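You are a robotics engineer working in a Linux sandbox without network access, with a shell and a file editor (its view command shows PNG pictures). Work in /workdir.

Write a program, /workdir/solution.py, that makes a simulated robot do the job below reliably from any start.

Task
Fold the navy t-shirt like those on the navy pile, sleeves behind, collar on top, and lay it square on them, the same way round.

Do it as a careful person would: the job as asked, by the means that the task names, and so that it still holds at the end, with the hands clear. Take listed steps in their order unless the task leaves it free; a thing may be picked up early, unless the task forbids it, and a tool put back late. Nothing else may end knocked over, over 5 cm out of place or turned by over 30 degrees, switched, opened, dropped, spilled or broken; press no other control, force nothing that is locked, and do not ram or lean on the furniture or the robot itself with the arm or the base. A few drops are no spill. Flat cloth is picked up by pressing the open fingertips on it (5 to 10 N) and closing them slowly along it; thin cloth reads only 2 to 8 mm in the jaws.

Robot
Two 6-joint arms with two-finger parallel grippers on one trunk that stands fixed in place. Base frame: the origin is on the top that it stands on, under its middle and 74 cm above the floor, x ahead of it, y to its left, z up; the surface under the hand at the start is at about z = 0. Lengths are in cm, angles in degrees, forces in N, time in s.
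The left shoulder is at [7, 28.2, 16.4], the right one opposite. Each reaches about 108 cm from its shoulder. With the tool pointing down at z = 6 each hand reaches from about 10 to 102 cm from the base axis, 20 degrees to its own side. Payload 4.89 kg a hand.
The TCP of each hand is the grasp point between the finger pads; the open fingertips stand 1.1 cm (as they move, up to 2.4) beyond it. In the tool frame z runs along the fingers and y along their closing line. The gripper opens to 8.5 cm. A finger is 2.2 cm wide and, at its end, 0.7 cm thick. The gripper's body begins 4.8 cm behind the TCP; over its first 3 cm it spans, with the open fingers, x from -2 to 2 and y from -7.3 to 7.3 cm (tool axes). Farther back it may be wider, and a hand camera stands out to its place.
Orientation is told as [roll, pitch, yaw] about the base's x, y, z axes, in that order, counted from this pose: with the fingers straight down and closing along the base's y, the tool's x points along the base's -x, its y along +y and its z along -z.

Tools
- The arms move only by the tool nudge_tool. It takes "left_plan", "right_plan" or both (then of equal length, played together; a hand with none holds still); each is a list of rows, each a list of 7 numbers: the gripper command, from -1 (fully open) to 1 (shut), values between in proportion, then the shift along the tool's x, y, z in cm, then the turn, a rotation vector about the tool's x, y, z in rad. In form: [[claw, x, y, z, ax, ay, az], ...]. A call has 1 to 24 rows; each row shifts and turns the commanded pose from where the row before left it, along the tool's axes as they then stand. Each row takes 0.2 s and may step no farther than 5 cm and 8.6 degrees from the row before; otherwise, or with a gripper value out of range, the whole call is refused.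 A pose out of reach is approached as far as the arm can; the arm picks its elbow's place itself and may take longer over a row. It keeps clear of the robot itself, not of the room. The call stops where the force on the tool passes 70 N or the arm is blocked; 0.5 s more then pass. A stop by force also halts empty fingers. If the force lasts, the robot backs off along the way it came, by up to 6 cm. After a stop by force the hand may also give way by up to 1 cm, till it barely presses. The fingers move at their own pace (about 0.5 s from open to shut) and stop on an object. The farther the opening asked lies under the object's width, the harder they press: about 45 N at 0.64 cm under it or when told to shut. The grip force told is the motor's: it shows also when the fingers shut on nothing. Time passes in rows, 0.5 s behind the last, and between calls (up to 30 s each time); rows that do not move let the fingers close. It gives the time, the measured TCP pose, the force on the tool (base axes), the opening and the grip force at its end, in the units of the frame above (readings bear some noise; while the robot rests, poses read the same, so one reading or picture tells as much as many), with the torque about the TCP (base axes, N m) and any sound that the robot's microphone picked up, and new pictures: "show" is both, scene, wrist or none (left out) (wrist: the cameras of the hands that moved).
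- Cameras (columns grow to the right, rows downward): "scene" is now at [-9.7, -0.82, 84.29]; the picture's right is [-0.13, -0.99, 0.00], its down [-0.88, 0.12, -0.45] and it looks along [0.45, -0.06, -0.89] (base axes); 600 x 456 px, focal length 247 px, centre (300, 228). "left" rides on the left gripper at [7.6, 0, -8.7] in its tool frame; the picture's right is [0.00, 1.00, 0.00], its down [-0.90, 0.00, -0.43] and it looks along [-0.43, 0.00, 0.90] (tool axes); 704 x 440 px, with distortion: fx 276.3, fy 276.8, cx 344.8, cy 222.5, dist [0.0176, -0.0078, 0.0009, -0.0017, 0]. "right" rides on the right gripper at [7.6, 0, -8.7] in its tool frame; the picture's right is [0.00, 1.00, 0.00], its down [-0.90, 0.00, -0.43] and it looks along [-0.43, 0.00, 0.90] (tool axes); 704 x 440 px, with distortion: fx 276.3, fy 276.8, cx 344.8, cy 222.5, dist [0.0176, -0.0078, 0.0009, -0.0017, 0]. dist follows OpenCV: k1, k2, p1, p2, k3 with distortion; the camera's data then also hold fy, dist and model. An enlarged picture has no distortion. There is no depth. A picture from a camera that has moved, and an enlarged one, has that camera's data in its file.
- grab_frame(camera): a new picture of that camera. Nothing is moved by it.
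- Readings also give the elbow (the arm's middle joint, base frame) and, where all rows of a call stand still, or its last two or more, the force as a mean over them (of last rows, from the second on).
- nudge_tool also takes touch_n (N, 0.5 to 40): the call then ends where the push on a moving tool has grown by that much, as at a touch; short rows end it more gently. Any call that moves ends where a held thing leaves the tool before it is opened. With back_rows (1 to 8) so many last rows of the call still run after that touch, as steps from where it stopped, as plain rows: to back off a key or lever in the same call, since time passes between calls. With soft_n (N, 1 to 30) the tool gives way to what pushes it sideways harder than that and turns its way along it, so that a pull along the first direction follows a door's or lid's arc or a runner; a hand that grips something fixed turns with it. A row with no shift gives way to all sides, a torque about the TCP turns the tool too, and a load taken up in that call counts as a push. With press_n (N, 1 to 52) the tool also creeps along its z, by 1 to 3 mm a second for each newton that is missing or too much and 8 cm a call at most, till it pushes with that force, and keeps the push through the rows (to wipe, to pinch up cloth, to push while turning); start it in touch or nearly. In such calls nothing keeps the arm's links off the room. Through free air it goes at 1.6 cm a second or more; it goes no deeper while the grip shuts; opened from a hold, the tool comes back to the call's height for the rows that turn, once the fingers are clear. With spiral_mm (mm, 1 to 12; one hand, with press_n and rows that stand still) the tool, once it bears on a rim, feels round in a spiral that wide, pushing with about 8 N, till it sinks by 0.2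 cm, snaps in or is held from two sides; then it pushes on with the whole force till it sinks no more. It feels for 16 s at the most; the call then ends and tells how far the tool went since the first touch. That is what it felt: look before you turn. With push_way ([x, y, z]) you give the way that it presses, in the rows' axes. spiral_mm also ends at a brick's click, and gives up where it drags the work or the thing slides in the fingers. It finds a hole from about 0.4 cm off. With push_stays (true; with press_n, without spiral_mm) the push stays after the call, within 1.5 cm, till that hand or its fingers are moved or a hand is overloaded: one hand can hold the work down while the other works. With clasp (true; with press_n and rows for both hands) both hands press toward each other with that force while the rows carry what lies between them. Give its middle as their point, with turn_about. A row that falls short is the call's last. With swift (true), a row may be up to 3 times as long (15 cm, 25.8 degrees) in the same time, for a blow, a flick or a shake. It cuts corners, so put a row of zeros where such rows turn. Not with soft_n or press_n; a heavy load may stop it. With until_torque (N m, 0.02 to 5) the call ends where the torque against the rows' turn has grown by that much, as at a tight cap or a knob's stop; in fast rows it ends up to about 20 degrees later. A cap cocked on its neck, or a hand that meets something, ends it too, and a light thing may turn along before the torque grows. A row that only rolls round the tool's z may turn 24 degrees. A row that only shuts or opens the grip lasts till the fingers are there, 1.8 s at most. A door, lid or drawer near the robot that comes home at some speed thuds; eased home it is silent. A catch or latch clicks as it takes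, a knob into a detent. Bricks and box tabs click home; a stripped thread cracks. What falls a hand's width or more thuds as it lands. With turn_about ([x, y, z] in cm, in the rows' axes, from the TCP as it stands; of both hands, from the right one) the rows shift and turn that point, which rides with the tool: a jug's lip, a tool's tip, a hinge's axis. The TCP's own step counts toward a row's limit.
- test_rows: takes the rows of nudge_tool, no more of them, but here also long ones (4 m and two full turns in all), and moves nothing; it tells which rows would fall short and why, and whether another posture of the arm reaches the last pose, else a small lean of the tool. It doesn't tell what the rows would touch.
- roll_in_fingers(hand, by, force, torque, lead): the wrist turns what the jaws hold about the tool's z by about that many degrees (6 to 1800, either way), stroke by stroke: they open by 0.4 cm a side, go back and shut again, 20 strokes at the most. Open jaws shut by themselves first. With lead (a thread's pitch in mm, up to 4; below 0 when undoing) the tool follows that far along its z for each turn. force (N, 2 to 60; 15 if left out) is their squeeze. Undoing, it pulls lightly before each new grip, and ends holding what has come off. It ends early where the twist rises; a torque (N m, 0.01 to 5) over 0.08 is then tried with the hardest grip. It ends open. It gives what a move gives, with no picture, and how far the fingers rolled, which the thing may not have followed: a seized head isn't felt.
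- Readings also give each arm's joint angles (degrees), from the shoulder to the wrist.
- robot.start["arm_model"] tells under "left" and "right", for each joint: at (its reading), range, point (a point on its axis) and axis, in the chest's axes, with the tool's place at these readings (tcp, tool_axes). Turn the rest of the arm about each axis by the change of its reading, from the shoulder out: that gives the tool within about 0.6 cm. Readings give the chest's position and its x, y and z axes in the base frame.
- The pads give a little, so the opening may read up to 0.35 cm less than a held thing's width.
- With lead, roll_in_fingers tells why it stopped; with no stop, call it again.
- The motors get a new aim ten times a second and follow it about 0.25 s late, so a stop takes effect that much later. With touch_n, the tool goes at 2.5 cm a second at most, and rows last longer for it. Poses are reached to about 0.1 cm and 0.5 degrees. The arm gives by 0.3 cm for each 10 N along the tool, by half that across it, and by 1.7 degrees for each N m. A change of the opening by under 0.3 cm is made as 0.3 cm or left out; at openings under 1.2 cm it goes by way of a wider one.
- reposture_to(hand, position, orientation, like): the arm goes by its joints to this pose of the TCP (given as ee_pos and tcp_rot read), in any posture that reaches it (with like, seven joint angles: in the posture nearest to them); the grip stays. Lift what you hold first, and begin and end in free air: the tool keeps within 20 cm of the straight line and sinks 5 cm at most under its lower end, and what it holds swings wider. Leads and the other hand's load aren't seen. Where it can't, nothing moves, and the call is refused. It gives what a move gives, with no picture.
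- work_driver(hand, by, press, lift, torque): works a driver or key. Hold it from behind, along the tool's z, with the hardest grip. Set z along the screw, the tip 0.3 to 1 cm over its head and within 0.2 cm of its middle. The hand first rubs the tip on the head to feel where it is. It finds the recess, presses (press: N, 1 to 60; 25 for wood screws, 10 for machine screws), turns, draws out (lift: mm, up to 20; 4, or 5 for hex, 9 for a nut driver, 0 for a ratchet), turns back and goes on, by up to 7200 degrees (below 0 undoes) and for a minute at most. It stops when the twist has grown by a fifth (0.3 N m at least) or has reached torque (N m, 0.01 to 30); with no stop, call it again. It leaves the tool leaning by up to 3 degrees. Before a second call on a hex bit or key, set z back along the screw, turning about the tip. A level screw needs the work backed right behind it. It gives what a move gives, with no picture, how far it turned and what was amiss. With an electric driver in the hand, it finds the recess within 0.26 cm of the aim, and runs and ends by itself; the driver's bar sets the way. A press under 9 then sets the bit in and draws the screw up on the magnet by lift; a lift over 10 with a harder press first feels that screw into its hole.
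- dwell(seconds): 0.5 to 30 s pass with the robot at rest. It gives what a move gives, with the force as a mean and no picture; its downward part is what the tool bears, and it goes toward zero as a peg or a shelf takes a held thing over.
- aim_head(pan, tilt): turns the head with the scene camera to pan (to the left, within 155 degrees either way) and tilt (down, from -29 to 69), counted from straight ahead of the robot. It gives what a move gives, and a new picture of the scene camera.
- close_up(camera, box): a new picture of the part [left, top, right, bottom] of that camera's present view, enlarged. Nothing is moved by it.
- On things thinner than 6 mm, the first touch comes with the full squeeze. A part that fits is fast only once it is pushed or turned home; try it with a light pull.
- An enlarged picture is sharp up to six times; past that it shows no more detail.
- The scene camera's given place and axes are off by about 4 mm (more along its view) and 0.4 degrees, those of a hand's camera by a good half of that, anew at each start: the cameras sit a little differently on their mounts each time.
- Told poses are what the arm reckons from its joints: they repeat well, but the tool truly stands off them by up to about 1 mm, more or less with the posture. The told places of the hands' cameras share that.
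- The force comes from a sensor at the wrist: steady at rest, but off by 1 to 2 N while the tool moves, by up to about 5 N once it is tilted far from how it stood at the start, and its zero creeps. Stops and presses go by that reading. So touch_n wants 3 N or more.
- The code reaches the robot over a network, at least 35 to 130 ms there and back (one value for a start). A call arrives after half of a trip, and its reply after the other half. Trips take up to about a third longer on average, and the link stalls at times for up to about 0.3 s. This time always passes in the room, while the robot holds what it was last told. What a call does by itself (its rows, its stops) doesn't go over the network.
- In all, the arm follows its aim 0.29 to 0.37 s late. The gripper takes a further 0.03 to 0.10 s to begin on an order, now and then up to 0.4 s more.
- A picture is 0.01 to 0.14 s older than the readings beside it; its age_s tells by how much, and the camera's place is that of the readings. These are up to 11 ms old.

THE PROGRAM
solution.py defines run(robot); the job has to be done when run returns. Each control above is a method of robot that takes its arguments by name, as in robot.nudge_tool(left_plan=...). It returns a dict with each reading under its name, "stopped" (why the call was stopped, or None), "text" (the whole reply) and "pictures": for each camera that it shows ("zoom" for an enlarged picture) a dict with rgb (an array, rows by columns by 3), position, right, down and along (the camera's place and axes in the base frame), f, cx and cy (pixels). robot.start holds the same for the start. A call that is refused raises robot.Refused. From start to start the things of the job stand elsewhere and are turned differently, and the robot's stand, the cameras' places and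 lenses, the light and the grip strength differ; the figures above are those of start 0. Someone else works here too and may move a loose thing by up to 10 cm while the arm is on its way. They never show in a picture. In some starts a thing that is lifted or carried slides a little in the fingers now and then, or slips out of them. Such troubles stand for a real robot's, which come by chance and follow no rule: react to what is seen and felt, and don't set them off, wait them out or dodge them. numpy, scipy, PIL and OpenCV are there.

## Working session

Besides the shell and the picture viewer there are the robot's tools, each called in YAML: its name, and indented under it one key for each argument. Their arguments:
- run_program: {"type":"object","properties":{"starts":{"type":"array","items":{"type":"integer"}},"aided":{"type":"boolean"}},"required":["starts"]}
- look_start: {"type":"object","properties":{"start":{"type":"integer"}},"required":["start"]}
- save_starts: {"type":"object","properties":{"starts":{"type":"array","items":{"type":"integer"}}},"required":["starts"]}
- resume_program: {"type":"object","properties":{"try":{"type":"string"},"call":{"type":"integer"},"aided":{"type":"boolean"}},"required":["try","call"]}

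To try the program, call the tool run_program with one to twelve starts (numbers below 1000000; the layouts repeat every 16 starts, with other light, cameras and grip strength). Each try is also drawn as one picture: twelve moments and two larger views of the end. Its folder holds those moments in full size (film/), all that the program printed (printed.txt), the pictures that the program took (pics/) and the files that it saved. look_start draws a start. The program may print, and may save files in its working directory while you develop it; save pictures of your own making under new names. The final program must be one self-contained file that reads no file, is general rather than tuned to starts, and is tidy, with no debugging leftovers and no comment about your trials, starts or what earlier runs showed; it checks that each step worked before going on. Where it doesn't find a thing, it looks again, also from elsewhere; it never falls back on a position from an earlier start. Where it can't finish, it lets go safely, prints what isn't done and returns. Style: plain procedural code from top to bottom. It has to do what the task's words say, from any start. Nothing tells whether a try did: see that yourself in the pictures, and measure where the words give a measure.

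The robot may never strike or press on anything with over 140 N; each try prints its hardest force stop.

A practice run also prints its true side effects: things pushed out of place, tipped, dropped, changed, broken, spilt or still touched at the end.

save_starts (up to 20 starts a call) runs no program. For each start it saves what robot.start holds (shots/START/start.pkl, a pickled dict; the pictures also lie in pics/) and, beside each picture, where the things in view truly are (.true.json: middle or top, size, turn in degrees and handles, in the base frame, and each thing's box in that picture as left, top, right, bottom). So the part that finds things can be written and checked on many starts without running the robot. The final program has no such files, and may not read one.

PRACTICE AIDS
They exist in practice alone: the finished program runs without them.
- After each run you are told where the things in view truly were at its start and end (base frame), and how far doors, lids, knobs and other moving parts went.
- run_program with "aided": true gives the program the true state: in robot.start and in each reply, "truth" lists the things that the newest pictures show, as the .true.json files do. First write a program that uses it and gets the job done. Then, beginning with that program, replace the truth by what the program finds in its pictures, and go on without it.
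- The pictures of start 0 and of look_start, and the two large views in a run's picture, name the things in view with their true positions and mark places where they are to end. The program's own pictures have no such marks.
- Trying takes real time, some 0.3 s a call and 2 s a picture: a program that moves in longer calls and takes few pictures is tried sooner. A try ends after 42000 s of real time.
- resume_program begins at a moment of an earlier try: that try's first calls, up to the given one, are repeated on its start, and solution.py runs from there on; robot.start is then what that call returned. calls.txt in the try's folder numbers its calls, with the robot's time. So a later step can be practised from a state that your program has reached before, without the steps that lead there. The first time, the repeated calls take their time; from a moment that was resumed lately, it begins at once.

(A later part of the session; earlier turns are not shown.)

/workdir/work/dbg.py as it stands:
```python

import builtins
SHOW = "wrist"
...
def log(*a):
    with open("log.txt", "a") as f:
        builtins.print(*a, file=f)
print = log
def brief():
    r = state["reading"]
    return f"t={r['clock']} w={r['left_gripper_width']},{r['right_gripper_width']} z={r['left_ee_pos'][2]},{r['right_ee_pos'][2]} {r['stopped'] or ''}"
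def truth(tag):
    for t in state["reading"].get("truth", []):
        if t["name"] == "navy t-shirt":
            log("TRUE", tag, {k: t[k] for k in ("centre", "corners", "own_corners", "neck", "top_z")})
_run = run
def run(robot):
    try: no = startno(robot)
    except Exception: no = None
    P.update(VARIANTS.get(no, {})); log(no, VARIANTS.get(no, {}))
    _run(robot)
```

```bash
cd /workdir && cat work/var.py && wc -l work/base.py work/steps.py work/dbg.py solution.py && ls runs
```

```text
BAD = dict(set=4.4, b=7.8, ec=1.3, epu=0.5, eph=0.4, efw=0.3)
SHORT = dict(epu=1.2, eph=0.4, efw=0.3)
VARIANTS = {
 0: dict(BAD),
 1: dict(BAD, lo=-2.5),
 2: dict(lo=-2.5),
 3: dict(BAD, es=1),
 4: dict(es=1),
 5: dict(SHORT, es=1, lo=-2.5),
 6: dict(BAD),
 8: dict(),
 10: dict(SHORT, es=1),
 13: dict(es=1, lo=-2.5),
 14: dict(),
 15: dict(SHORT),
}
  170 work/base.py
  644 work/steps.py
   23 work/dbg.py
  857 solution.py
 1694 total
002_start0
003_start1
004_start1
004_start3
004_start6
006_start0
006_start10
006_start13
006_start16
006_start18
006_start2
006_start23
006_start26
006_start29
006_start32
006_start34
006_start7
007_start0
007_start10
007_start13
007_start16
007_start18
007_start2
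007_start7
008_start10
008_start13
008_start14
008_start16
008_start23
008_start4
008_start5
008_start8
009_start0
009_start10
009_start13
009_start16
009_start18
009_start2
009_start23
009_start26
009_start32
009_start34
009_start39
009_start7
010_start11
010_start12
010_start14
010_start2
010_start3
010_start4
010_start5
010_start8
011_start12
011_start14
011_start3
012_start0
012_start1
012_start11
012_start12
012_start14
012_start2
012_start3
012_start4
012_start5
012_start6
012_start8
012_start9
013_start0
013_start1
013_start11
013_start12
013_start14
013_start2
013_start3
013_start4
013_start5
013_start6
013_start8
013_start9
014_start0
014_start1
014_start11
014_start12
014_start14
014_start2
014_start3
014_start4
014_start5
014_start6
014_start8
014_start9
015_start6
016_start0
016_start10
016_start12
016_start13
016_start14
016_start15
016_start3
016_start4
016_start5
016_start7
016_start8
016_start9
017_start8
018_start8
019_start0
019_start1
019_start10
019_start12
019_start14
019_start2
019_start3
019_start4
019_start5
019_start7
019_start8
019_start9
020_start0
020_start1
020_start10
020_start11
020_start13
020_start14
020_start15
020_start4
020_start5
020_start6
020_start7
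020_start8
021_start0
021_start1
021_start10
021_start11
021_start13
021_start15
021_start3
021_start4
021_start5
021_start6
021_start7
021_start8
022_start0
022_start1
022_start10
022_start11
022_start12
022_start13
022_start14
022_start2
022_start4
022_start5
022_start7
022_start9
023_start0
023_start11
023_start12
023_start13
023_start14
023_start2
023_start3
023_start5
023_start6
023_start7
023_start8
023_start9
```

```bash
cd /workdir && cat work/base.py
```

```text
import cv2
import numpy as np
from scipy.spatial import cKDTree
from scipy.spatial.transform import Rotation

HANDS = {"left": 1, "right": -1}
UP = np.array([0.0, 0.0, 1.0])
TIP = 2.35                              # nearly shut fingertips stand this far beyond the TCP
CAMERA = np.array([7.6, 0.0, -8.7])     # hand camera in the tool frame
CELL = 0.15                             # cm per pixel of a top view
TRIES = 3                               # attempts at each step
SLACK = 2.0                             # a side that stands out by less than this counts as folded

state = {"robot": None, "reading": None}


class Unfinished(Exception):
    """The job cannot be carried on; the text says what is wrong."""


# ---------------------------------------------------------------- geometry

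def unit(heading):
    return np.array([np.cos(np.radians(heading)), np.sin(np.radians(heading)), 0.0])


def about(axis, degrees):
    return Rotation.from_rotvec(np.asarray(axis, float) * np.radians(degrees)).as_matrix()


def upright(heading):
    """Tool straight down, closing across the heading, its camera looking along it."""
    return about(UP, heading) @ np.diag([-1.0, 1.0, -1.0])


def blend(a, b, part):
    return a @ Rotation.from_rotvec(Rotation.from_matrix(a.T @ b).as_rotvec() * part).as_matrix()


# ------------------------------------------------------------------ motion

def pose(hand):
    reading = state["reading"]
    turn = Rotation.from_euler("xyz", reading[hand + "_tcp_rot"], degrees=True).as_matrix()
    return np.array(reading[hand + "_ee_pos"], float), turn @ upright(0)


def claw(width):
    return float(np.clip(1 - 2 * width / 8.5, -1, 1))


def rows_for(start, path):
    """Rows that lead from a pose through a list of (position, frame, opening)."""
    p, r = start[:2]
    rows = []
    for q, s, width in path:
        rows.append([claw(width)] + (r.T @ (q - p)).tolist()
                    + Rotation.from_matrix(r.T @ s).as_rotvec().tolist())
        p, r = q, s
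    return rows


def feasible(legs):
    """Whether the arms can pass through these poses together."""
    count = max(len(path) for path in legs.values())
    plans = {hand + "_plan": rows_for(pose(hand), path + path[-1:] * (count - len(path)))
             for hand, path in legs.items()}
    try:
        text = state["robot"].test_rows(**plans)["text"]
    except state["robot"].Refused as refusal:
        text = str(refusal)
    if "every row" not in text: log("   no:", text.replace("\n", " | ")[:170])
    return "every row" in text


def move(legs, step=4.5, turn=8.3, **options):
    """Take the hands together along straight legs; each leg ends at (position, frame, opening)."""
    now = {hand: pose(hand) for hand in legs}
    paths = {hand: [pose(hand)] for hand in legs}
    for k in range(max(len(path) for path in legs.values())):
        goal = {hand: path[min(k, len(path) - 1)] for hand, path in legs.items()}
        count = int(np.ceil(max(max(np.linalg.norm(goal[hand][0] - now[hand][0]) / step,
                                    np.degrees(Rotation.from_matrix(now[hand][1].T @ goal[hand][1]).magnitude()) / turn)
                                for hand in legs) + 1e-6))
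        for hand in legs:
            (p, r), (q, s, width) = now[hand][:2], goal[hand]
            paths[hand] += [(p + (q - p) * i / count, blend(r, s, i / count), width) for i in range(1, count + 1)]
        now = goal
    total = len(paths[hand]) - 1
    size = int(np.ceil(total / np.ceil(total / 24)))
    show = options.pop("show", "none")
    for i in range(0, total, size):
        plans = {hand + "_plan": rows_for(pose(hand), path[i + 1:i + 1 + size]) for hand, path in paths.items()}
        state["reading"] = state["robot"].nudge_tool(**plans, **options, show=show if i + size >= total else "none")
        if state["reading"]["stopped"]:
            log("   stopped:", state["reading"]["stopped"])
            return False
    return True


# ------------------------------------------------------------------ vision

def grid(centre, reach, z, heading=0):
    """The points of a square round a centre at height z; rows run along the heading, columns to its left."""
    steps = np.arange(-reach, reach, CELL)
    return np.r_[centre[:2], z] + steps[:, None, None] * unit(heading) + steps[None, :, None] * unit(heading + 90)


def top_view(picture, z, centre, reach, heading=0):
    """The picture as seen from above, on the grid round a centre."""
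    rays = grid(centre, reach, z, heading) - picture["position"]
    depth = np.maximum(rays @ picture["along"], 1e-3)
    a, b = rays @ picture["right"] / depth, rays @ picture["down"] / depth
    r2 = np.minimum(a * a + b * b, 4)
    k1, k2, p1, p2, k3 = picture.get("dist", np.zeros(5))
    gain = 1 + k1 * r2 + k2 * r2 ** 2 + k3 * r2 ** 3
    a, b = a * gain + 2 * p1 * a * b + p2 * (r2 + 2 * a * a), b * gain + p1 * (r2 + 2 * b * b) + 2 * p2 * a * b
    columns = picture["cx"] + picture["f"] * a - 0.5
    rows = picture["cy"] + picture.get("fy", picture["f"]) * b - 0.5
    rgb = cv2.GaussianBlur(np.asarray(picture["rgb"], np.float32), (0, 0), 0.7)
    return cv2.remap(rgb, np.clip(columns, -9, 9999).astype(np.float32), np.clip(rows, -9, 9999).astype(np.float32),
                     cv2.INTER_LINEAR)


def navy_pixels(view):
    """The navy pixels of a top view; the colour cast is taken from the bare table."""
    light = view.sum(axis=2)
    table = np.median(view[light >= np.percentile(light[light > 0], 65)], axis=0)
    r, g, b = np.moveaxis(view / table + 0.03, 2, 0)
    mask = ((b > 1.38 * r) & (b > 1.28 * g) & (g < 1.33 * r) & (b < 2.4 * r)).astype(np.uint8)
    return cv2.morphologyEx(mask, cv2.MORPH_OPEN, np.ones((3, 3), np.uint8))


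def navy_mask(view, thinnest):
    """The navy patches of a top view, filled in, as far as they are at least so wide."""
    mask = cv2.morphologyEx(navy_pixels(view), cv2.MORPH_CLOSE, np.ones((5, 5), np.uint8))
    cv2.drawContours(mask, cv2.findContours(mask, cv2.RETR_EXTERNAL, cv2.CHAIN_APPROX_SIMPLE)[0], -1, 1, cv2.FILLED)
    size = int(thinnest / CELL) | 1
    return cv2.morphologyEx(mask, cv2.MORPH_OPEN, cv2.getStructuringElement(cv2.MORPH_ELLIPSE, (size, size)))


def outlines(mask, centre, reach):
    """The outlines of a mask's patches as points on the table, the largest first."""
    contours = cv2.findContours(mask, cv2.RETR_EXTERNAL, cv2.CHAIN_APPROX_NONE)[0]
    found = [np.c_[c[:, 0, ::-1] * CELL + centre[:2] - reach, np.zeros(len(c))] for c in contours]
    return sorted((line for line in found if area(line) > 40), key=area, reverse=True)


def area(line):
    return cv2.contourArea(line[:, :2].astype(np.float32))


def centroid(line):
    m = cv2.moments(line[:, :2].astype(np.float32))
    return np.array([m["m10"] / m["m00"], m["m01"] / m["m00"], 0.0])


def extreme(line, direction):
    """The corner of an outline that lies farthest in a direction."""
    score = line @ direction / np.linalg.norm(direction)
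    return line[score > score.max() - 0.1].mean(axis=0)


def rectangle(line, heading):
    """Middle, heading (the one nearest to that given), length and width of the box round an outline."""
    (x, y), _, angle = cv2.minAreaRect(line[:, :2].astype(np.float32))
    heading += (angle - heading + 45) % 90 - 45
    return np.array([x, y, 0.0]), heading, np.ptp(line @ unit(heading)), np.ptp(line @ unit(heading + 90))
```

```bash
cd /workdir && cat work/steps.py
```

```text
def view_pose(target, distance, heading=0, pitch=0):
    """The pose from which a hand's camera sees a spot clear of its open fingers."""
    frame = about(unit(90), pitch) @ upright(heading)
    ray = frame @ about(unit(90), -16) @ UP
    return target - distance * ray - frame @ CAMERA, frame, 8.5


def outline_near(picture, z, spot, thinnest=0.3, reach=42):
    """The outline of the navy patch at a spot, or None."""
    found = outlines(navy_mask(top_view(picture, z, spot, reach), thinnest), spot, reach)
    found = [line for line in found if np.linalg.norm((centroid(line) - spot)[:2]) < 18]
    return min(found, key=lambda line: np.linalg.norm((centroid(line) - spot)[:2]) / area(line), default=None)


def mirror_axis(line):
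    """The heading from hem to collar of a spread shirt."""
    middle = centroid(line)
    points = (line - middle)[::4]

    def misfit(heading):
        across = unit(heading + 90)
        return cKDTree(points).query(points - 2 * np.outer(points @ across, across))[0].mean()

    heading = min(np.arange(-90, 90, 3.0), key=misfit)
    heading = min(np.arange(heading - 3, heading + 3, 0.25), key=misfit)
    cuff = extreme(points, unit(heading + 90))
    return heading if cuff @ unit(heading) > 0 else heading - np.copysign(180, heading)


def folded_shape(line):
    """Middle, heading of the collar, length and width of a folded shirt; the collar's end is the hollow one."""
    middle, heading, length, width = rectangle(line, 0)
    if width > length:
        heading, length, width = heading + 90, width, length
    along, across = (line - middle) @ unit(heading), (line - middle) @ unit(heading + 90)
    ends = [np.mean(way * along[(way * along > 0) & (abs(across) < 0.42 * width)]) for way in (1, -1)]
    if ends[0] > ends[1]:
        heading -= np.copysign(180, heading)
    log("shape", middle.round(1), round(heading, 1), round(length, 1), round(width, 1), np.round(ends, 2), round(area(line) / length / width, 3))
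    return {"middle": middle, "heading": heading, "length": length, "width": width}


def height_of_print(pictures, spot):
    """The height at which two pictures of a printed shirt agree best."""
    def misfit(z):
        a, b = (top_view(picture, z, spot, 7).sum(axis=2).ravel() for picture in pictures)
        return -np.corrcoef(a, b)[0, 1]

    z = min(np.arange(0, 16, 0.5), key=misfit)
    return min(np.arange(z - 0.5, z + 0.5, 0.1), key=misfit)


def side_corners(line, heading, side):
    """The hem's corner and the cuff's upper corner on one side of the shirt."""
    along, outward = unit(heading), side * unit(heading + 90)
    return extreme(line, outward - along), extreme(line, outward + 0.3 * along)


def spans(line, heading):
    """The shirt's width at the hem and at the cuffs."""
    left, right = side_corners(line, heading, 1), side_corners(line, heading, -1)
    return (np.array(left) - np.array(right)) @ unit(heading + 90)


def gap_to(pile, point):
    """How far a point on the table lies from the pile."""
    offset = point - pile["middle"]
    return np.hypot(max(abs(offset @ unit(pile["heading"])) - pile["length"] / 2, 0),
                    max(abs(offset @ unit(pile["heading"] + 90)) - pile["width"] / 2, 0))


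def around(hand, spot, reach=24):
    """The table round a spot in a hand's latest picture: its points, which are navy and which are bare."""
    view = top_view(state["reading"]["pictures"][hand], 0.5, spot, reach)
    light = view.sum(axis=2)
    navy = navy_pixels(view) > 0
    return grid(spot, reach, 0), navy, ~navy & (light > 0.6 * np.percentile(light[light > 0], 85))


def still_there(grips, line, pile):
    """Whether the cloth under the hands lies as its outline says."""
    for hand, grip in grips.items():
        points, navy, bare = around(hand, grip["pin"])
        near = np.linalg.norm((points - grip["pin"])[..., :2], axis=2) < 6
        depth = np.array([cv2.pointPolygonTest(line[:, :2].astype(np.float32), (x, y), True) for x, y, _ in points[near]])
        outside = navy[near] & (abs(depth + 2.2) < 0.8) & (gap_to(pile, grip["pin"]) > 14)
        wrong = np.sum(outside | bare[near] & (depth > 1.3)) * CELL ** 2
        log("wrong", hand, round(wrong, 1))
        if wrong > 6:
            return False
    return True


def shoulders_left(grips):
    """Whether any cloth has stayed behind the raised hands."""
    for hand, grip in grips.items():
        points, navy, _ = around(hand, grip["pin"])
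        offset = points - pose(hand)[0]
        beside = abs(offset @ np.cross(grip["inward"], UP)) < 7
        behind = -offset @ grip["inward"]
        log("behind", hand, [round(float(np.sum(navy & beside & (behind > k) & (behind < 12))) * CELL ** 2, 1) for k in (2, 3, 4, 5, 6, 7)])
        if np.sum(navy & beside & (behind > P["bk"]) & (behind < 12)) * CELL ** 2 > 1.5:
            return True
    return False


# ----------------------------------------------------------------- looking

def navy_things(picture, z):
    """The outlines of the navy things on the table in front of the robot, the largest first."""
    centre, reach = np.array([40.0, 0.0, 0.0]), 66
    mask = navy_mask(top_view(picture, z, centre, reach), 2)
    mask[:int((reach - 32) / CELL)] = mask[int((reach + 34) / CELL):] = 0
    return [line for line in outlines(mask, centre, reach) if area(line) > 80]


def survey():
    """Pictures of the table: the scene camera's first, then from above with each hand."""
    yield state["reading"]["pictures"]["scene"]
    for side, hand in ((-1, "right"), (1, "left")):
        move({hand: [view_pose(np.array([38.0, 30.0 * side, 0.0]), 52)]}, show="wrist")
        yield state["reading"]["pictures"][hand]


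def find_things():
    """The rough place of the spread shirt, and the measured pile."""
    for picture in survey():
        found = navy_things(picture, 1.0)
        if len(found) < 2 or area(found[0]) < 800:
            continue
        for line in found[1:3]:
            move({"left": [view_pose(centroid(found[0]), 50)], "right": [pile_view(centroid(line) + 5 * UP + 12 * unit(90))]})
            pile = measure_pile(centroid(line))
            if pile is not None and pile["print"] > 5:
                return centroid(found[0]), pile
    raise Unfinished("the navy t-shirt and its pile were not both found")


def pile_view(top):
    return view_pose(top, 34, 0, 18)


def see_pile(spot, z):
    """The pile's outline from the right hand's camera, and the picture; it looks again from farther off if need be."""
    for rise in (0, 6, 12):
        move({"right": [pile_view(spot + (z + rise) * UP)]}, show="wrist")
        picture = state["reading"]["pictures"]["right"]
        line = outline_near(picture, z, spot, 1.3)
        if line is not None:
            spot, offset = centroid(line), np.linalg.norm(centroid(line) - spot)
            if offset < 5 and 250 < area(line) < 700:
                return line, picture
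    return None, None


def measure_pile(spot):
    """The pile's place, heading, size, height and the area of the print on it, or None."""
    move({"right": [pile_view(spot + 5 * UP + 12 * unit(90))]}, show="wrist")
    aside = state["reading"]["pictures"]["right"]
    line = outline_near(aside, 5, spot, 1.3)
    line, above = see_pile(spot if line is None else centroid(line), 5)
    if line is None:
        return None
    spot = centroid(line)
    z = height_of_print((aside, above), spot)
    line = outline_near(above, z - 1, spot, 1.3)
    if line is None:
        return None
    pile = folded_shape(line)
    light = top_view(above, z, spot, 7).sum(axis=2)
    printed = np.argwhere(light > 1.5 * np.median(light)) * CELL + spot[:2] - 7
    pile.update(pictures=(aside, above), outline=line, height=z, print=len(printed) * CELL ** 2, emblem=printed.mean(axis=0) - pile["middle"][:2] if len(printed) else np.zeros(2))
    log("height", round(z, 2), "print", round(pile["print"], 1), pile["emblem"].round(1))
    return pile


def look(spot, distance, turn, z):
    """The shirt's outline from the left hand's camera; it looks again if the shirt is not well in view."""
    for farther in (0, 3, 6):
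        aside = (np.array([50.0, spot[1] - 30, 26.0]), upright(-turn), 8.5)
        move({"left": [view_pose(spot, distance + farther, turn)], "right": [aside]}, show="wrist")
        line = outline_near(state["reading"]["pictures"]["left"], z, spot)
        if line is not None:
            spot, offset = centroid(line), np.linalg.norm(centroid(line) - spot)
            if offset < 0.17 * distance:
                return line
    raise Unfinished("the navy t-shirt was lost from sight")


# ------------------------------------------------------------ cloth skills

def holds(hand, thickness=0.13):
    return state["reading"][hand + "_gripper_width"] > thickness


def lift(hands, width):
    """Raise the hands straight up, open by so much, till no cloth can cling to them."""
    goals = {hand: [(pose(hand)[0] + 10 * UP, pose(hand)[1], width)] for hand in hands}
    return move(goals) or move(goals)


def let_go():
    """Open both hands where they are and raise them."""
    move({hand: [(pose(hand)[0] + rise * UP, pose(hand)[1], 4.5) for rise in (0.2, 0.4, 0.6)] for hand in HANDS})
    lift(HANDS, 4.5)


def tip_pose(tip, frame, width):
    """The pose that puts the lowest corner of the fingertips level with a point."""
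    return tip + 1.1 * abs(frame[2, 0]) * UP - TIP * frame[:, 2], frame, width


def straddle(grip, width, rise=0):
    """The pose with the inner fingertip on the grip's pin and the outer one lower by the cloth's step."""
    tilt = min(np.degrees(np.arctan2(grip["step"], np.sqrt(max((width + 0.7) ** 2 - grip["step"] ** 2, 0)))), P["cap"])
    turn = about(np.cross(grip["inward"], UP), tilt)
    return tip_pose(grip["pin"] - turn @ grip["inward"] * width / 2 + rise * UP, turn @ grip["frame"], width)


def pinch(grips, width, force):
    """Press the open fingertips on the cloth and close them, the inner finger keeping its place."""
    if not move({hand: [straddle(grip, width)] for hand, grip in grips.items()}):
        return False
    plans = {}
    for hand, grip in grips.items():
        parts = (1, 1, 0.8, 0.6, 0.45, 0.3, 0.2, 0.12, 0.05, 0.05) if grip["step"] else (1, 1, 0.75, 0.5, 0.25, 0, 0)
        path = [straddle(grip, width * part) for part in parts]
        plans[hand + "_plan"] = rows_for(path[0], [(p, r, w if w > 1.2 else 0) for p, r, w in path])
    state["reading"] = state["robot"].nudge_tool(**plans, press_n=force)
    log("pinch", brief())
    return all(holds(hand) for hand in grips)


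def unpinch(grips, width):
    """Open the fingers where they pinched, so that the cloth lies as before."""
    move({hand: [straddle(grip, width * part, 0.1) for part in (0.35, 0.7, 1)] for hand, grip in grips.items()})
    lift(grips, width)


def release_poses(grip):
    """Poses that open the fingers forward at the grip's end, tip the pinched edge over and rise from it."""
    wide, push = grip["wide"], grip["push"]
    stops = [(0, 0, 0)] + [((width - 1.4) / 2, 0, width) for width in np.linspace(1.4, wide, int(wide / 1.3) + 1)]
    stops += [(wide / 2 - 0.35, 0.1, wide), (wide / 2 + push, grip.get("ph", 0.4), wide), (wide / 2 + push + grip.get("fw", 0.3), grip["clear"], wide)]
    return [tip_pose(grip["end"] + run * grip["inward"] + rise * UP, grip["frame"], width) for run, rise, width in stops]


def stroke_pose(grip, width, rise=0):
    """The pose with the rear fingertip just behind the grip's end and the front one a little higher."""
    return straddle({"pin": grip["end"] + (grip["so"] - 0.7) * grip["inward"] - 0.2 * UP, "inward": -grip["inward"],
                     "frame": grip["frame"], "step": -P["sg"]}, width, rise)


def stroke_poses(grip):
    """Poses that stand for the stroke when the reach is tested."""
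    return [stroke_pose(grip, width, -0.5) for width in (1.4, grip["reach"])]


def stroke(grips):
    """Unroll an edge: one fingertip holds the cloth down while the other skims forward."""
    reach = max(grip["reach"] for grip in grips.values())
    if move({hand: [stroke_pose(grip, 1.4, rise) for rise in (3, 0)] for hand, grip in grips.items()}):
        widths = [1.4, 1.4, *np.arange(1.4, reach, 0.44), reach, reach]
        paths = {hand: [stroke_pose(grip, width) for width in widths] for hand, grip in grips.items()}
        state["reading"] = state["robot"].nudge_tool(**{hand + "_plan": rows_for(path[0], path[1:]) for hand, path in paths.items()},
                                                     press_n=P["sn"])
        log("spread", brief())
    lift(grips, reach)


def smooth_out(grips):
    """Let go of an edge and stroke it flat."""
    move({hand: release_poses(grip) for hand, grip in grips.items()}, show=SHOW)
    if all(grip["stroke"] for grip in grips.values()):
        stroke(grips)
    else:
        lift(grips, max(grip["wide"] for grip in grips.values()))


def arc(grip, rows):
    """Poses that carry a pinched edge over from the grip's pin to its end."""
    pin, end = grip["pin"], grip["end"]
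    half = np.linalg.norm((end - pin)[:2]) / 2
    path = []
    for part in np.arange(rows + 1) / rows:
        across = 0.15 * (1 - np.cos(np.pi * part)) + 0.7 * part
        tip = pin + (end - pin) * [across, across, part] + 0.7 * half * np.sin(np.pi * part) * (1 - 0.25 * part) * UP
        path.append(tip_pose(tip, grip["frame"], 0))
    return path


def progress(paths):
    """The index of the pose that the hands have come to on their paths."""
    return int(np.argmin(sum(np.array([np.linalg.norm(p - pose(hand)[0]) for p, _, _ in path]) for hand, path in paths.items())))


def fold_over(choices, line, pile, width, rows):
    """Try to pinch an edge and lay it over, by the first choice of grips in reach; tells whether any is."""
    for grips in choices:
        hover = {hand: [(grip["via"], grip["frame"], width), straddle(grip, width, 4)] for hand, grip in grips.items()}
        over = {hand: arc(grip, rows) for hand, grip in grips.items()}
        if feasible({hand: hover[hand] + [straddle(grip, width, -0.3)] + over[hand][::2] + release_poses(grip)[-2:] + stroke_poses(grip)
                     for hand, grip in grips.items()}):
            break
    else:
        return False
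    if not (move(hover, show="wrist") and still_there(grips, line, pile)):
        lift(grips, width)
        return True
    grips = {hand: grip for hand, grip in grips.items() if grip["needed"]}
    over = {hand: over[hand] for hand in grips}
    if not pinch(grips, width, 6):
        unpinch(grips, width)
        return True
    if not move({hand: path[1:] for hand, path in over.items()}, step=5):
        # The cloth has slipped from a hand: early on it falls back, later it falls forward, and the hands go with it.
        at = progress(over)
        move({hand: path[at::-1] if at < rows / 2 else path[at:] for hand, path in over.items()}, step=5)
        if at < rows / 2:
            unpinch(grips, width)
            return True
< truncated lines 322-379 >
...height, via in zip(
                    hands, (hem + (1.0 if pitch else 1.3) * along, cuff - (1.0 if far_pitch else 0.3) * along), flaps,
                    (pitch, far_pitch), (P["hs"], 1.0 if side > 0 else 1.3),
                    (hem + 14 * along - 2 * inward, cuff + 4 * along + (31 if hands[0] == near else 0) * inward)):
                pin = corner + P["p"] * inward
                grips[hand] = {"pin": pin + 0.3 * UP, "end": pin + 2 * (max(flap, P["mf"]) - P["p"]) * inward + height * UP,
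                               "inward": inward, "frame": about(unit(heading + 90), lean) @ upright(heading),
                               "via": via + 17 * UP, "step": 0, "needed": flap > SLACK, "so": P["so"],
                               "wide": P["sw"], "push": P["sp"], "clear": P["sc"], "stroke": P["ss"], "reach": 5.8}
            log("try", pitch, far_pitch, hands[0])
            yield grips


def fold_side(line, heading, side, goal, pile):
    """Fold one side in with its sleeve till the shirt has the spans of the goal; gives its outline."""
    along, across = unit(heading), unit(heading + 90)
    for attempt in range(TRIES + 2):
        flaps = spans(line, heading) - goal
        log("flaps", np.round(flaps, 1))
        if max(flaps) < SLACK:
            return line
        if attempt > TRIES:
            raise Unfinished("a side of the t-shirt could not be folded in")
        gap = min(gap_to(pile, corner) for corner in side_corners(line, heading, side))
        log("gap", round(gap, 1))
        if gap < 4.2:
            corner = extreme(line, -side * across - along) + 4 * side * across
            slide({"left": corner + 9 * along, "right": corner + 36 * along},
                  {"left": heading - 90, "right": heading + 90}, (gap - 5.7) * side * across)
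        elif not fold_over(side_grips(line, heading, side, flaps), line, pile, P["p"] + 1, 11):
            pull(line, heading, (16.5 - line[:, 0].min()) * unit(0) - np.clip(centroid(line)[1], -2, 2) * unit(90))
        spot = centroid(line)
        line = look(spot, 50, 0, 0.2) if side > 0 or gap < 4.2 else look(spot, 42, -90, 0.4)


def hem_grips(line, heading):
    """Ways to take the hem's corners and to lay them a little short of the shoulders, the most upright first."""
    upper = line[(line - centroid(line)) @ unit(heading) > 0]
    middle, seen, length, width = rectangle(upper, heading)
    heading = seen if abs(seen - heading) > 6 else heading
    along, across = unit(heading), unit(heading + 90)
    top = upper[upper @ along > np.max(upper @ along) - 9]
    middle = np.max(top @ along) * along + (np.max(top @ across) + np.min(top @ across)) / 2 * across
    corners = {hand: extreme(line, side * across - along) for hand, side in HANDS.items()}
    span = np.linalg.norm(corners["left"] - corners["right"])
    end = middle - (P["set"] + P["hp"]) * along + P["hh"] * UP
    log("hem", middle.round(1), round(seen, 1), round(width, 1), round(span, 1), round(np.ptp(line @ along), 1))
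    for lean in (0, 8, 16):
        grips = {}
        for hand, side in HANDS.items():
            pin = corners[hand] - side * P["inset"] * across + P["hp"] * along
            frame = about(along, side * lean if side * middle[1] > 0 else 0) @ upright(heading - 90 * side)
            grips[hand] = {"pin": pin + 0.4 * UP, "end": end + side * (span / 2 - P["inset"]) * across, "inward": along, "frame": frame,
                           "via": pin + 10 * along + 4 * side * across + 15 * UP, "step": 0, "needed": True, "so": P["hso"],
                           "wide": P["hw"], "push": P["hpu"], "clear": P["hc"], "stroke": P["hst"], "reach": 5.8, "ph": P["hph"], "fw": P["hfw"]}
        yield grips


def fold_hem(line, heading, pile):
    """Fold the lower half of the strip up over the sleeves; gives the outline of the folded shirt."""
    for _ in range(TRIES):
        if not fold_over(hem_grips(line, heading), line, pile, P["hp"] + 1, 15):
            pull(line, heading, (16.5 - line[:, 0].min()) * unit(0) - np.clip(centroid(line)[1], -3, 3) * unit(90))
        line = look(centroid(line) + 11 * unit(heading), 32, -90, 0.5)
        _, _, length, width = rectangle(line, heading)
        if length < 1.6 * pile["length"]:
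            break
        line = look(centroid(line), 42, -90, 0.4)
    if abs(length - pile["length"]) > 4 or abs(width - pile["width"]) > 4:
        raise Unfinished("the t-shirt is not folded to the size of those on the pile")
    return line


def turn_round(line):
    """Turn the folded shirt on the table under the open fingertips till its collar faces the robot."""
    for attempt in range(TRIES + 1):
        shirt = folded_shape(line)
        angle = (180 - shirt["heading"] + 90) % 360 - 90
        angle = angle - 360 if angle > 90 else angle
        if abs(angle) < 10:
            return line
        if attempt == TRIES:
            raise Unfinished("the folded t-shirt could not be turned round")
        roll("left", 180 if angle < -60 else 1)
        frame = pose("left")[1]
        move({"left": [(shirt["middle"] + rise * UP, frame, 8.5) for rise in (7, 2.6)]})
        roll("left", angle + np.copysign(4, angle), 3, press_n=10)
        log("spin", brief())
        lift(["left"], 8.5)
        line = look(shirt["middle"], 30, -90, 0.5)


def with_shoulders(line):
    """A folded shirt's shape, with the places across it where each hand has its shoulder, beside the collar's points."""
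    shirt = folded_shape(line)
    along, across = unit(shirt["heading"]), unit(shirt["heading"] + 90)
    offsets = (line - shirt["middle"]) @ across
    points = [extreme(line[abs(offsets - side * shirt["width"] / 4) < shirt["width"] / 5], along) for side in (1, -1)]
    neck = points[0] - points[1]
    skew = -np.degrees(np.arctan2(neck @ along, neck @ across))
    fold = ((line - shirt["middle"]) @ along < 0) & (abs(offsets) < 0.35 * shirt["width"])
    slant = -np.degrees(np.arctan(np.polyfit(offsets[fold], line[fold] @ along, 1)[0]))
    log("neck", np.round([(p - shirt["middle"]) @ across for p in points], 1), round(skew, 1), round(slant, 1))
    shirt["heading"] += np.clip((skew + slant) / 2, -6, 6)
    along, across = unit(shirt["heading"]), unit(shirt["heading"] + 90)
    shirt["collar"] = (np.mean(points, axis=0) - shirt["middle"]) @ along
    centre = np.clip((shirt["middle"] - np.mean(points, axis=0)) @ across, -1, 1)
    half = np.clip(np.linalg.norm(neck) / 2 + P["v"], 0.3 * shirt["width"], 0.42 * shirt["width"])
    shirt["shoulders"] = {hand: centre + side * half for hand, side in HANDS.items()}
    shirt["centre"] = centre
    return shirt


def laying_poses(shirt, pile, hand, lean):
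    """Poses that bring the hanging shirt to the pile's near edge and lay it down toward the collar, and the grip there."""
    side, hang = HANDS[hand], shirt["hang"]
    onward, sideways = unit(pile["heading"]), unit(pile["heading"] + 90)
    start = (pile["middle"] - (shirt["length"] / 2 + P["back"]) * onward + (shirt["shoulders"][hand] - P["cc"] * shirt["centre"]) * sideways
             + pile["height"] * UP)
    stops = [(9, hang + 3.5, 21, 27), (0.3 + P["lo"], hang + 2.5, 35, 27), (0.8 + P["lo"], hang, 35, 27), (0.45 * hang + P["lo"], 0.62 * hang, 35, 27),
             (hang - 3, 5.5, 17, (27 + lean) / 2), (hang, P["eh"], 0, lean)]
    path = [tip_pose(start + run * onward + rise * UP + (P["sv"] * (1 - run / hang) + P["ev"] * run / hang) * sideways,
                     about(sideways, pitch) @ about(onward, -roll) @ upright(pile["heading"] - 90 * side), 0)
            for run, rise, pitch, roll in stops]
    return path, {"end": start + hang * onward + P["eh"] * UP, "frame": path[-1][1], "inward": onward, "so": P["eso"],
                  "wide": P["ew"], "push": P["epu"], "clear": 8, "stroke": P["es"], "reach": P["er"], "ph": P["eph"], "fw": P["efw"]}


def plan_laying(shirt, pile, lead):
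    """The most upright way to lay the shirt on the pile that is in reach after these leading poses."""
    for lean in (0, 15, 27, 36):
        plan = {hand: laying_poses(shirt, pile, hand, lean) for hand in HANDS}
        if feasible({hand: lead[hand] + path + release_poses(grip)[-2:] + stroke_poses(grip) for hand, (path, grip) in plan.items()}):
            log("end pose", lean)
            return plan
    raise Unfinished("the pile is out of the arms' reach")


def pick_up(line, pile):
    """Take the folded shirt by shoulders and hem together and let it hang; gives its shape as it lay."""
    depth, margin = P["b"], P["a"]
    for attempt in range(TRIES + 1):
        shirt = with_shoulders(line)
        inward, across = -unit(shirt["heading"]), -unit(shirt["heading"] + 90)
        opening = depth - margin
        hang = shirt["hang"] = shirt["length"] - depth
        grips, hover, rise = {}, {}, {}
        for hand, side in HANDS.items():
            frame = upright(shirt["heading"] + 90 * side)
            pin = shirt["middle"] + (depth - shirt["collar"]) * inward + shirt["shoulders"][hand] * across + (0.3 + P["dh"]) * UP
            grips[hand] = {"pin": pin, "inward": inward, "frame": frame, "step": P["dh"]}
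            hover[hand] = [(pin + 5 * side * across + 15 * UP, frame, opening), straddle(grips[hand], opening, 4)]
            rise[hand] = [straddle(grips[hand], 0)] + [tip_pose(pin + run * inward + up * UP, frame, 0) for run, up in
                                                       ((0.7, 3), (4.5, 8.5), (12, hang - 3), (12, hang + pile["height"] + 3))]
        plan_laying(shirt, pile, {hand: hover[hand] + rise[hand] for hand in HANDS})
        if move(hover, show="wrist") and still_there(grips, line, pile):
            if not pinch(grips, opening, P["pf"]) or not all(holds(hand, 0.58) for hand in HANDS):
                depth += 0.7
            elif not move({hand: rise[hand][1:3] for hand in HANDS}, step=3, show="wrist") or shoulders_left(grips):
                margin += 0.5 if margin < P["a"] else -0.5
            elif move({hand: rise[hand][3:] for hand in HANDS}, step=3, show=SHOW):
                log("hang", brief())
                return shirt
            at = progress(rise)
            move({hand: rise[hand][at::-1] for hand in HANDS}, step=3)
            unpinch(grips, opening)
        lift(HANDS, opening)
        line = look(shirt["middle"], 30, -90, 0.5)
    raise Unfinished("the folded t-shirt could not be picked up with all its layers")


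def pile_in_scene(pile):
    """Middle, heading, length and width of the pile as the scene camera sees it, or None."""
    for line in navy_things(state["robot"].grab_frame(camera="scene")["pictures"]["scene"], pile["height"] - 1):
        middle, heading, length, width = rectangle(line, pile["heading"])
        log("scene pile", middle.round(1), round(heading, 1), round(length, 1), round(width, 1))
        if np.linalg.norm(middle - pile["middle"]) < 14 and abs(length - pile["length"]) < 4 and abs(width - pile["width"]) < 4:
            return middle, heading, length, width
    return None


def stack(line, pile):
    """Lay the folded shirt chest up on the pile."""
    pile_line, _ = see_pile(pile["middle"], pile["height"] - 1)
    if pile_line is None:
        raise Unfinished("the navy pile was lost from sight")
    pile.update(folded_shape(pile_line))
    before = pile_in_scene(pile)
    shirt = pick_up(line, pile)
    after = pile_in_scene(pile)
    if before and after and np.linalg.norm(after[0] - before[0]) > 1.5 + np.abs(np.subtract(after[2:], before[2:])).sum():
        pile.update(middle=pile["middle"] + after[0] - before[0], heading=pile["heading"] + after[1] - before[1])
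    plan = plan_laying(shirt, pile, {hand: [] for hand in HANDS})
    for part, step in ((slice(0, 2), 3), (slice(2, None), 2.5)):
        legs = {hand: path[part] for hand, (path, _) in plan.items()}
        move(legs, step=step, turn=7, show=SHOW) or move({hand: path[progress(legs):] for hand, path in legs.items()}, step=step, turn=7)
    log("laid", brief())
    grips = {hand: grip for hand, (_, grip) in plan.items()}
    state["reading"] = state["robot"].nudge_tool(**{hand + "_plan": [[1] + [0] * 6] * 5 for hand in HANDS}, press_n=5)
    log("touch", brief())
    for hand, grip in grips.items():
        grip["end"] += (pose(hand)[0] - tip_pose(grip["end"], grip["frame"], 0)[0] + P["ec"] * UP) * UP
    smooth_out(grips)
    return grips


def collar_stands(pile, now):
    """Whether the collar is folded back: it then shows as a light band between two shadows."""
    neck, contrast = pile["middle"] + (pile["length"] / 2 - 5.5) * unit(pile["heading"]), 0
    for picture in now["pictures"]:
        light = cv2.blur(top_view(picture, now["height"], neck, 2.85, pile["heading"]).sum(axis=2), (5, 1))
        band = cv2.morphologyEx(light, cv2.MORPH_TOPHAT, np.ones((15, 1), np.uint8), borderType=cv2.BORDER_REPLICATE)
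        contrast += np.median(band.max(axis=0)) / np.median(light)
    log("collar", round(float(contrast), 2))
    return contrast > P["ct"]


def check_pile(pile, grips):
    """See that the shirt lies square on the pile, print up; a collar that is folded back is stroked flat."""
    for attempt in range(TRIES):
        move({"left": [(pile["middle"] + [14, 34, 26], upright(-90), 8.5)],
              "right": [pile_view(pile["middle"] + 5 * UP + 12 * unit(90))]})
        now = measure_pile(pile["middle"])
        if now is None or now["height"] < pile["height"] + 0.5 or now["print"] < 0.3 * pile["print"]:
            raise Unfinished("the t-shirt does not lie chest up on the pile")
        if not collar_stands(pile, now):
            break
        if attempt == TRIES - 1:
            raise Unfinished("the t-shirt's collar does not lie flat")
        truth("before")
        for hand in ("right", "left"):
            move({hand: [stroke_pose(grips[hand], 1.4, 12)]})
        stroke(grips)
    if now["emblem"] @ pile["emblem"] < 0:
        raise Unfinished("the t-shirt does not lie the same way round as the pile")
    beyond = max(gap_to(pile, point) for point in now["outline"])
    shift = np.linalg.norm(now["middle"][:2] + now["emblem"] - pile["middle"][:2] - pile["emblem"])
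    log("final", round(beyond, 1), round(shift, 1))
    if beyond > 2.5 or shift > 3.5:
        raise Unfinished("the t-shirt does not lie square on the pile")


def job():
    spot, pile = find_things()
    line, heading = bring_in_reach(spot)
    line = fold_side(line, heading, 1, (spans(line, heading) + pile["width"]) / 2 + P["F"], pile)
    line = fold_side(line, heading, -1, pile["width"] + np.array(P["F2"]), pile)
    truth("strip")
    line = fold_hem(line, heading, pile)
    truth("packet")
    line = turn_round(line)
    truth("spun")
    grips = stack(line, pile)
    try:
        check_pile(pile, grips)
    finally:
        truth("end")


def run(robot):
    state["robot"], state["reading"] = robot, robot.start
    try:
        job()
    except (Unfinished, robot.Refused) as problem:
        let_go()
        print("Not done:", problem)
```

```bash
cd /workdir && sed -n 318,382p work/steps.py; cat work/dbg.py
```

```text
        move({hand: path[at::-1] if at < rows / 2 else path[at:] for hand, path in over.items()}, step=5)
        if at < rows / 2:
            unpinch(grips, width)
            return True
    log("over", brief())
    smooth_out(grips)
    return True


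def slide(spots, heading, shift):
    """Press open fingertips on two spots of the shirt and slide it along the table."""
    move({hand: [(spot + rise * UP, upright(heading[hand]), 6) for rise in (12, 2.4)] for hand, spot in spots.items()})
    count = int(np.ceil(np.linalg.norm(shift) / 1.2))
    plans = {hand + "_plan": [[claw(6)] + [0] * 6] * 3 + [[claw(6)] + (pose(hand)[1].T @ shift / count).tolist() + [0] * 3] * count
             for hand in spots}
    state["reading"] = state["robot"].nudge_tool(**plans, press_n=6)
    log("slide", brief())
    lift(spots, 6)


def roll(hand, degrees, wait=0, **options):
    """Turn an open hand about the upright, to the left."""
    count = int(np.ceil(abs(degrees) / (16 if wait else 23)))
    plan = [[-1] + [0] * 6] * wait + [[-1, 0, 0, 0, 0, 0, -np.radians(degrees) / count]] * count
    state["reading"] = state["robot"].nudge_tool(**{hand + "_plan": plan}, **options)


# ------------------------------------------------------------------- steps

def pull(line, heading, shift):
    """Slide the shirt by the top of its back."""
    upper = line[line @ unit(heading) > np.max(line @ unit(heading)) - 7]
    middle = centroid(upper)
    half = np.ptp(upper @ unit(heading + 90)) / 4
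    slide({hand: middle - 3.5 * unit(heading) + side * max(half, 7) * unit(heading + 90) for hand, side in HANDS.items()},
          {hand: heading - 90 * side for hand, side in HANDS.items()}, shift)


def bring_in_reach(spot):
    """Slide the spread shirt away from the trunk if its hem is too near; gives its outline and heading."""
    for _ in range(TRIES):
        line = look(spot, 50, 0, 0.2)
        spot, heading = centroid(line), mirror_axis(line)
        log("shirt", spot.round(1), heading, round(area(line)))
        if abs(heading) > 45:
            raise Unfinished("the t-shirt does not lie with its hem toward the robot")
        if line[:, 0].min() > 13.5:
            return line, heading
        pull(line, heading, (15 - line[:, 0].min()) * unit(0))
    raise Unfinished("the t-shirt could not be brought into reach")


def side_grips(line, heading, side, flaps):
    """Ways to take the hem's corner and the cuff and to lay them over by their flaps, the most upright first."""
    along, inward = unit(heading), -side * unit(heading + 90)
    hem, cuff = side_corners(line, heading, side)
    log("side", side, hem.round(1), cuff.round(1), np.round(flaps, 1))
    near, far = list(HANDS)[::side]
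    for pitch, far_pitch in ((0, 0), (12, 0), (22, 0), (30, 0), (33, 0), (36, 0), (33, 12), (38, 20)):
        for hands in ((near, far), (far, near))[:1 if side > 0 else 2]:
            grips = {}
            for hand, corner, flap, lean, height, via in zip(
                    hands, (hem + (1.0 if pitch else 1.3) * along, cuff - (1.0 if far_pitch else 0.3) * along), flaps,
                    (pitch, far_pitch), (P["hs"], 1.0 if side > 0 else 1.3),
                    (hem + 14 * along - 2 * inward, cuff + 4 * along + (31 if hands[0] == near else 0) * inward)):

import builtins
SHOW = "wrist"
P = dict(p=2.8, hs=1.0, F=(0.3, 0.9), F2=(0.2, 0.7), mf=6.0, inset=1.8, set=3.9, hp=2.6, hh=1.6, a=1.6, b=7.0, v=1.4, pf=10, eh=2.3, ec=0.25, ct=0.4, er=7.0, back=-0.1,
         cap=25, dh=0.7, so=0.2, hso=0.4, eso=-0.6, sn=3.5, bk=5, cc=0.7, sv=0.9, ev=-0.4, lo=-1.5, sg=0.3, sr=10, ss=1,
         sw=2.2, sp=0.8, sc=5, hw=4.5, hst=1, hph=0.4, hfw=0.3, es=0, hpu=0.9, hc=5, ew=5.5, epu=3.0, eph=0.0, efw=1.0)
def log(*a):
    with open("log.txt", "a") as f:
        builtins.print(*a, file=f)
print = log
def brief():
    r = state["reading"]
    return f"t={r['clock']} w={r['left_gripper_width']},{r['right_gripper_width']} z={r['left_ee_pos'][2]},{r['right_ee_pos'][2]} {r['stopped'] or ''}"
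def truth(tag):
    for t in state["reading"].get("truth", []):
        if t["name"] == "navy t-shirt":
            log("TRUE", tag, {k: t[k] for k in ("centre", "corners", "own_corners", "neck", "top_z")})
_run = run
def run(robot):
    try: no = startno(robot)
    except Exception: no = None
    P.update(VARIANTS.get(no, {})); log(no, VARIANTS.get(no, {}))
    _run(robot)
```

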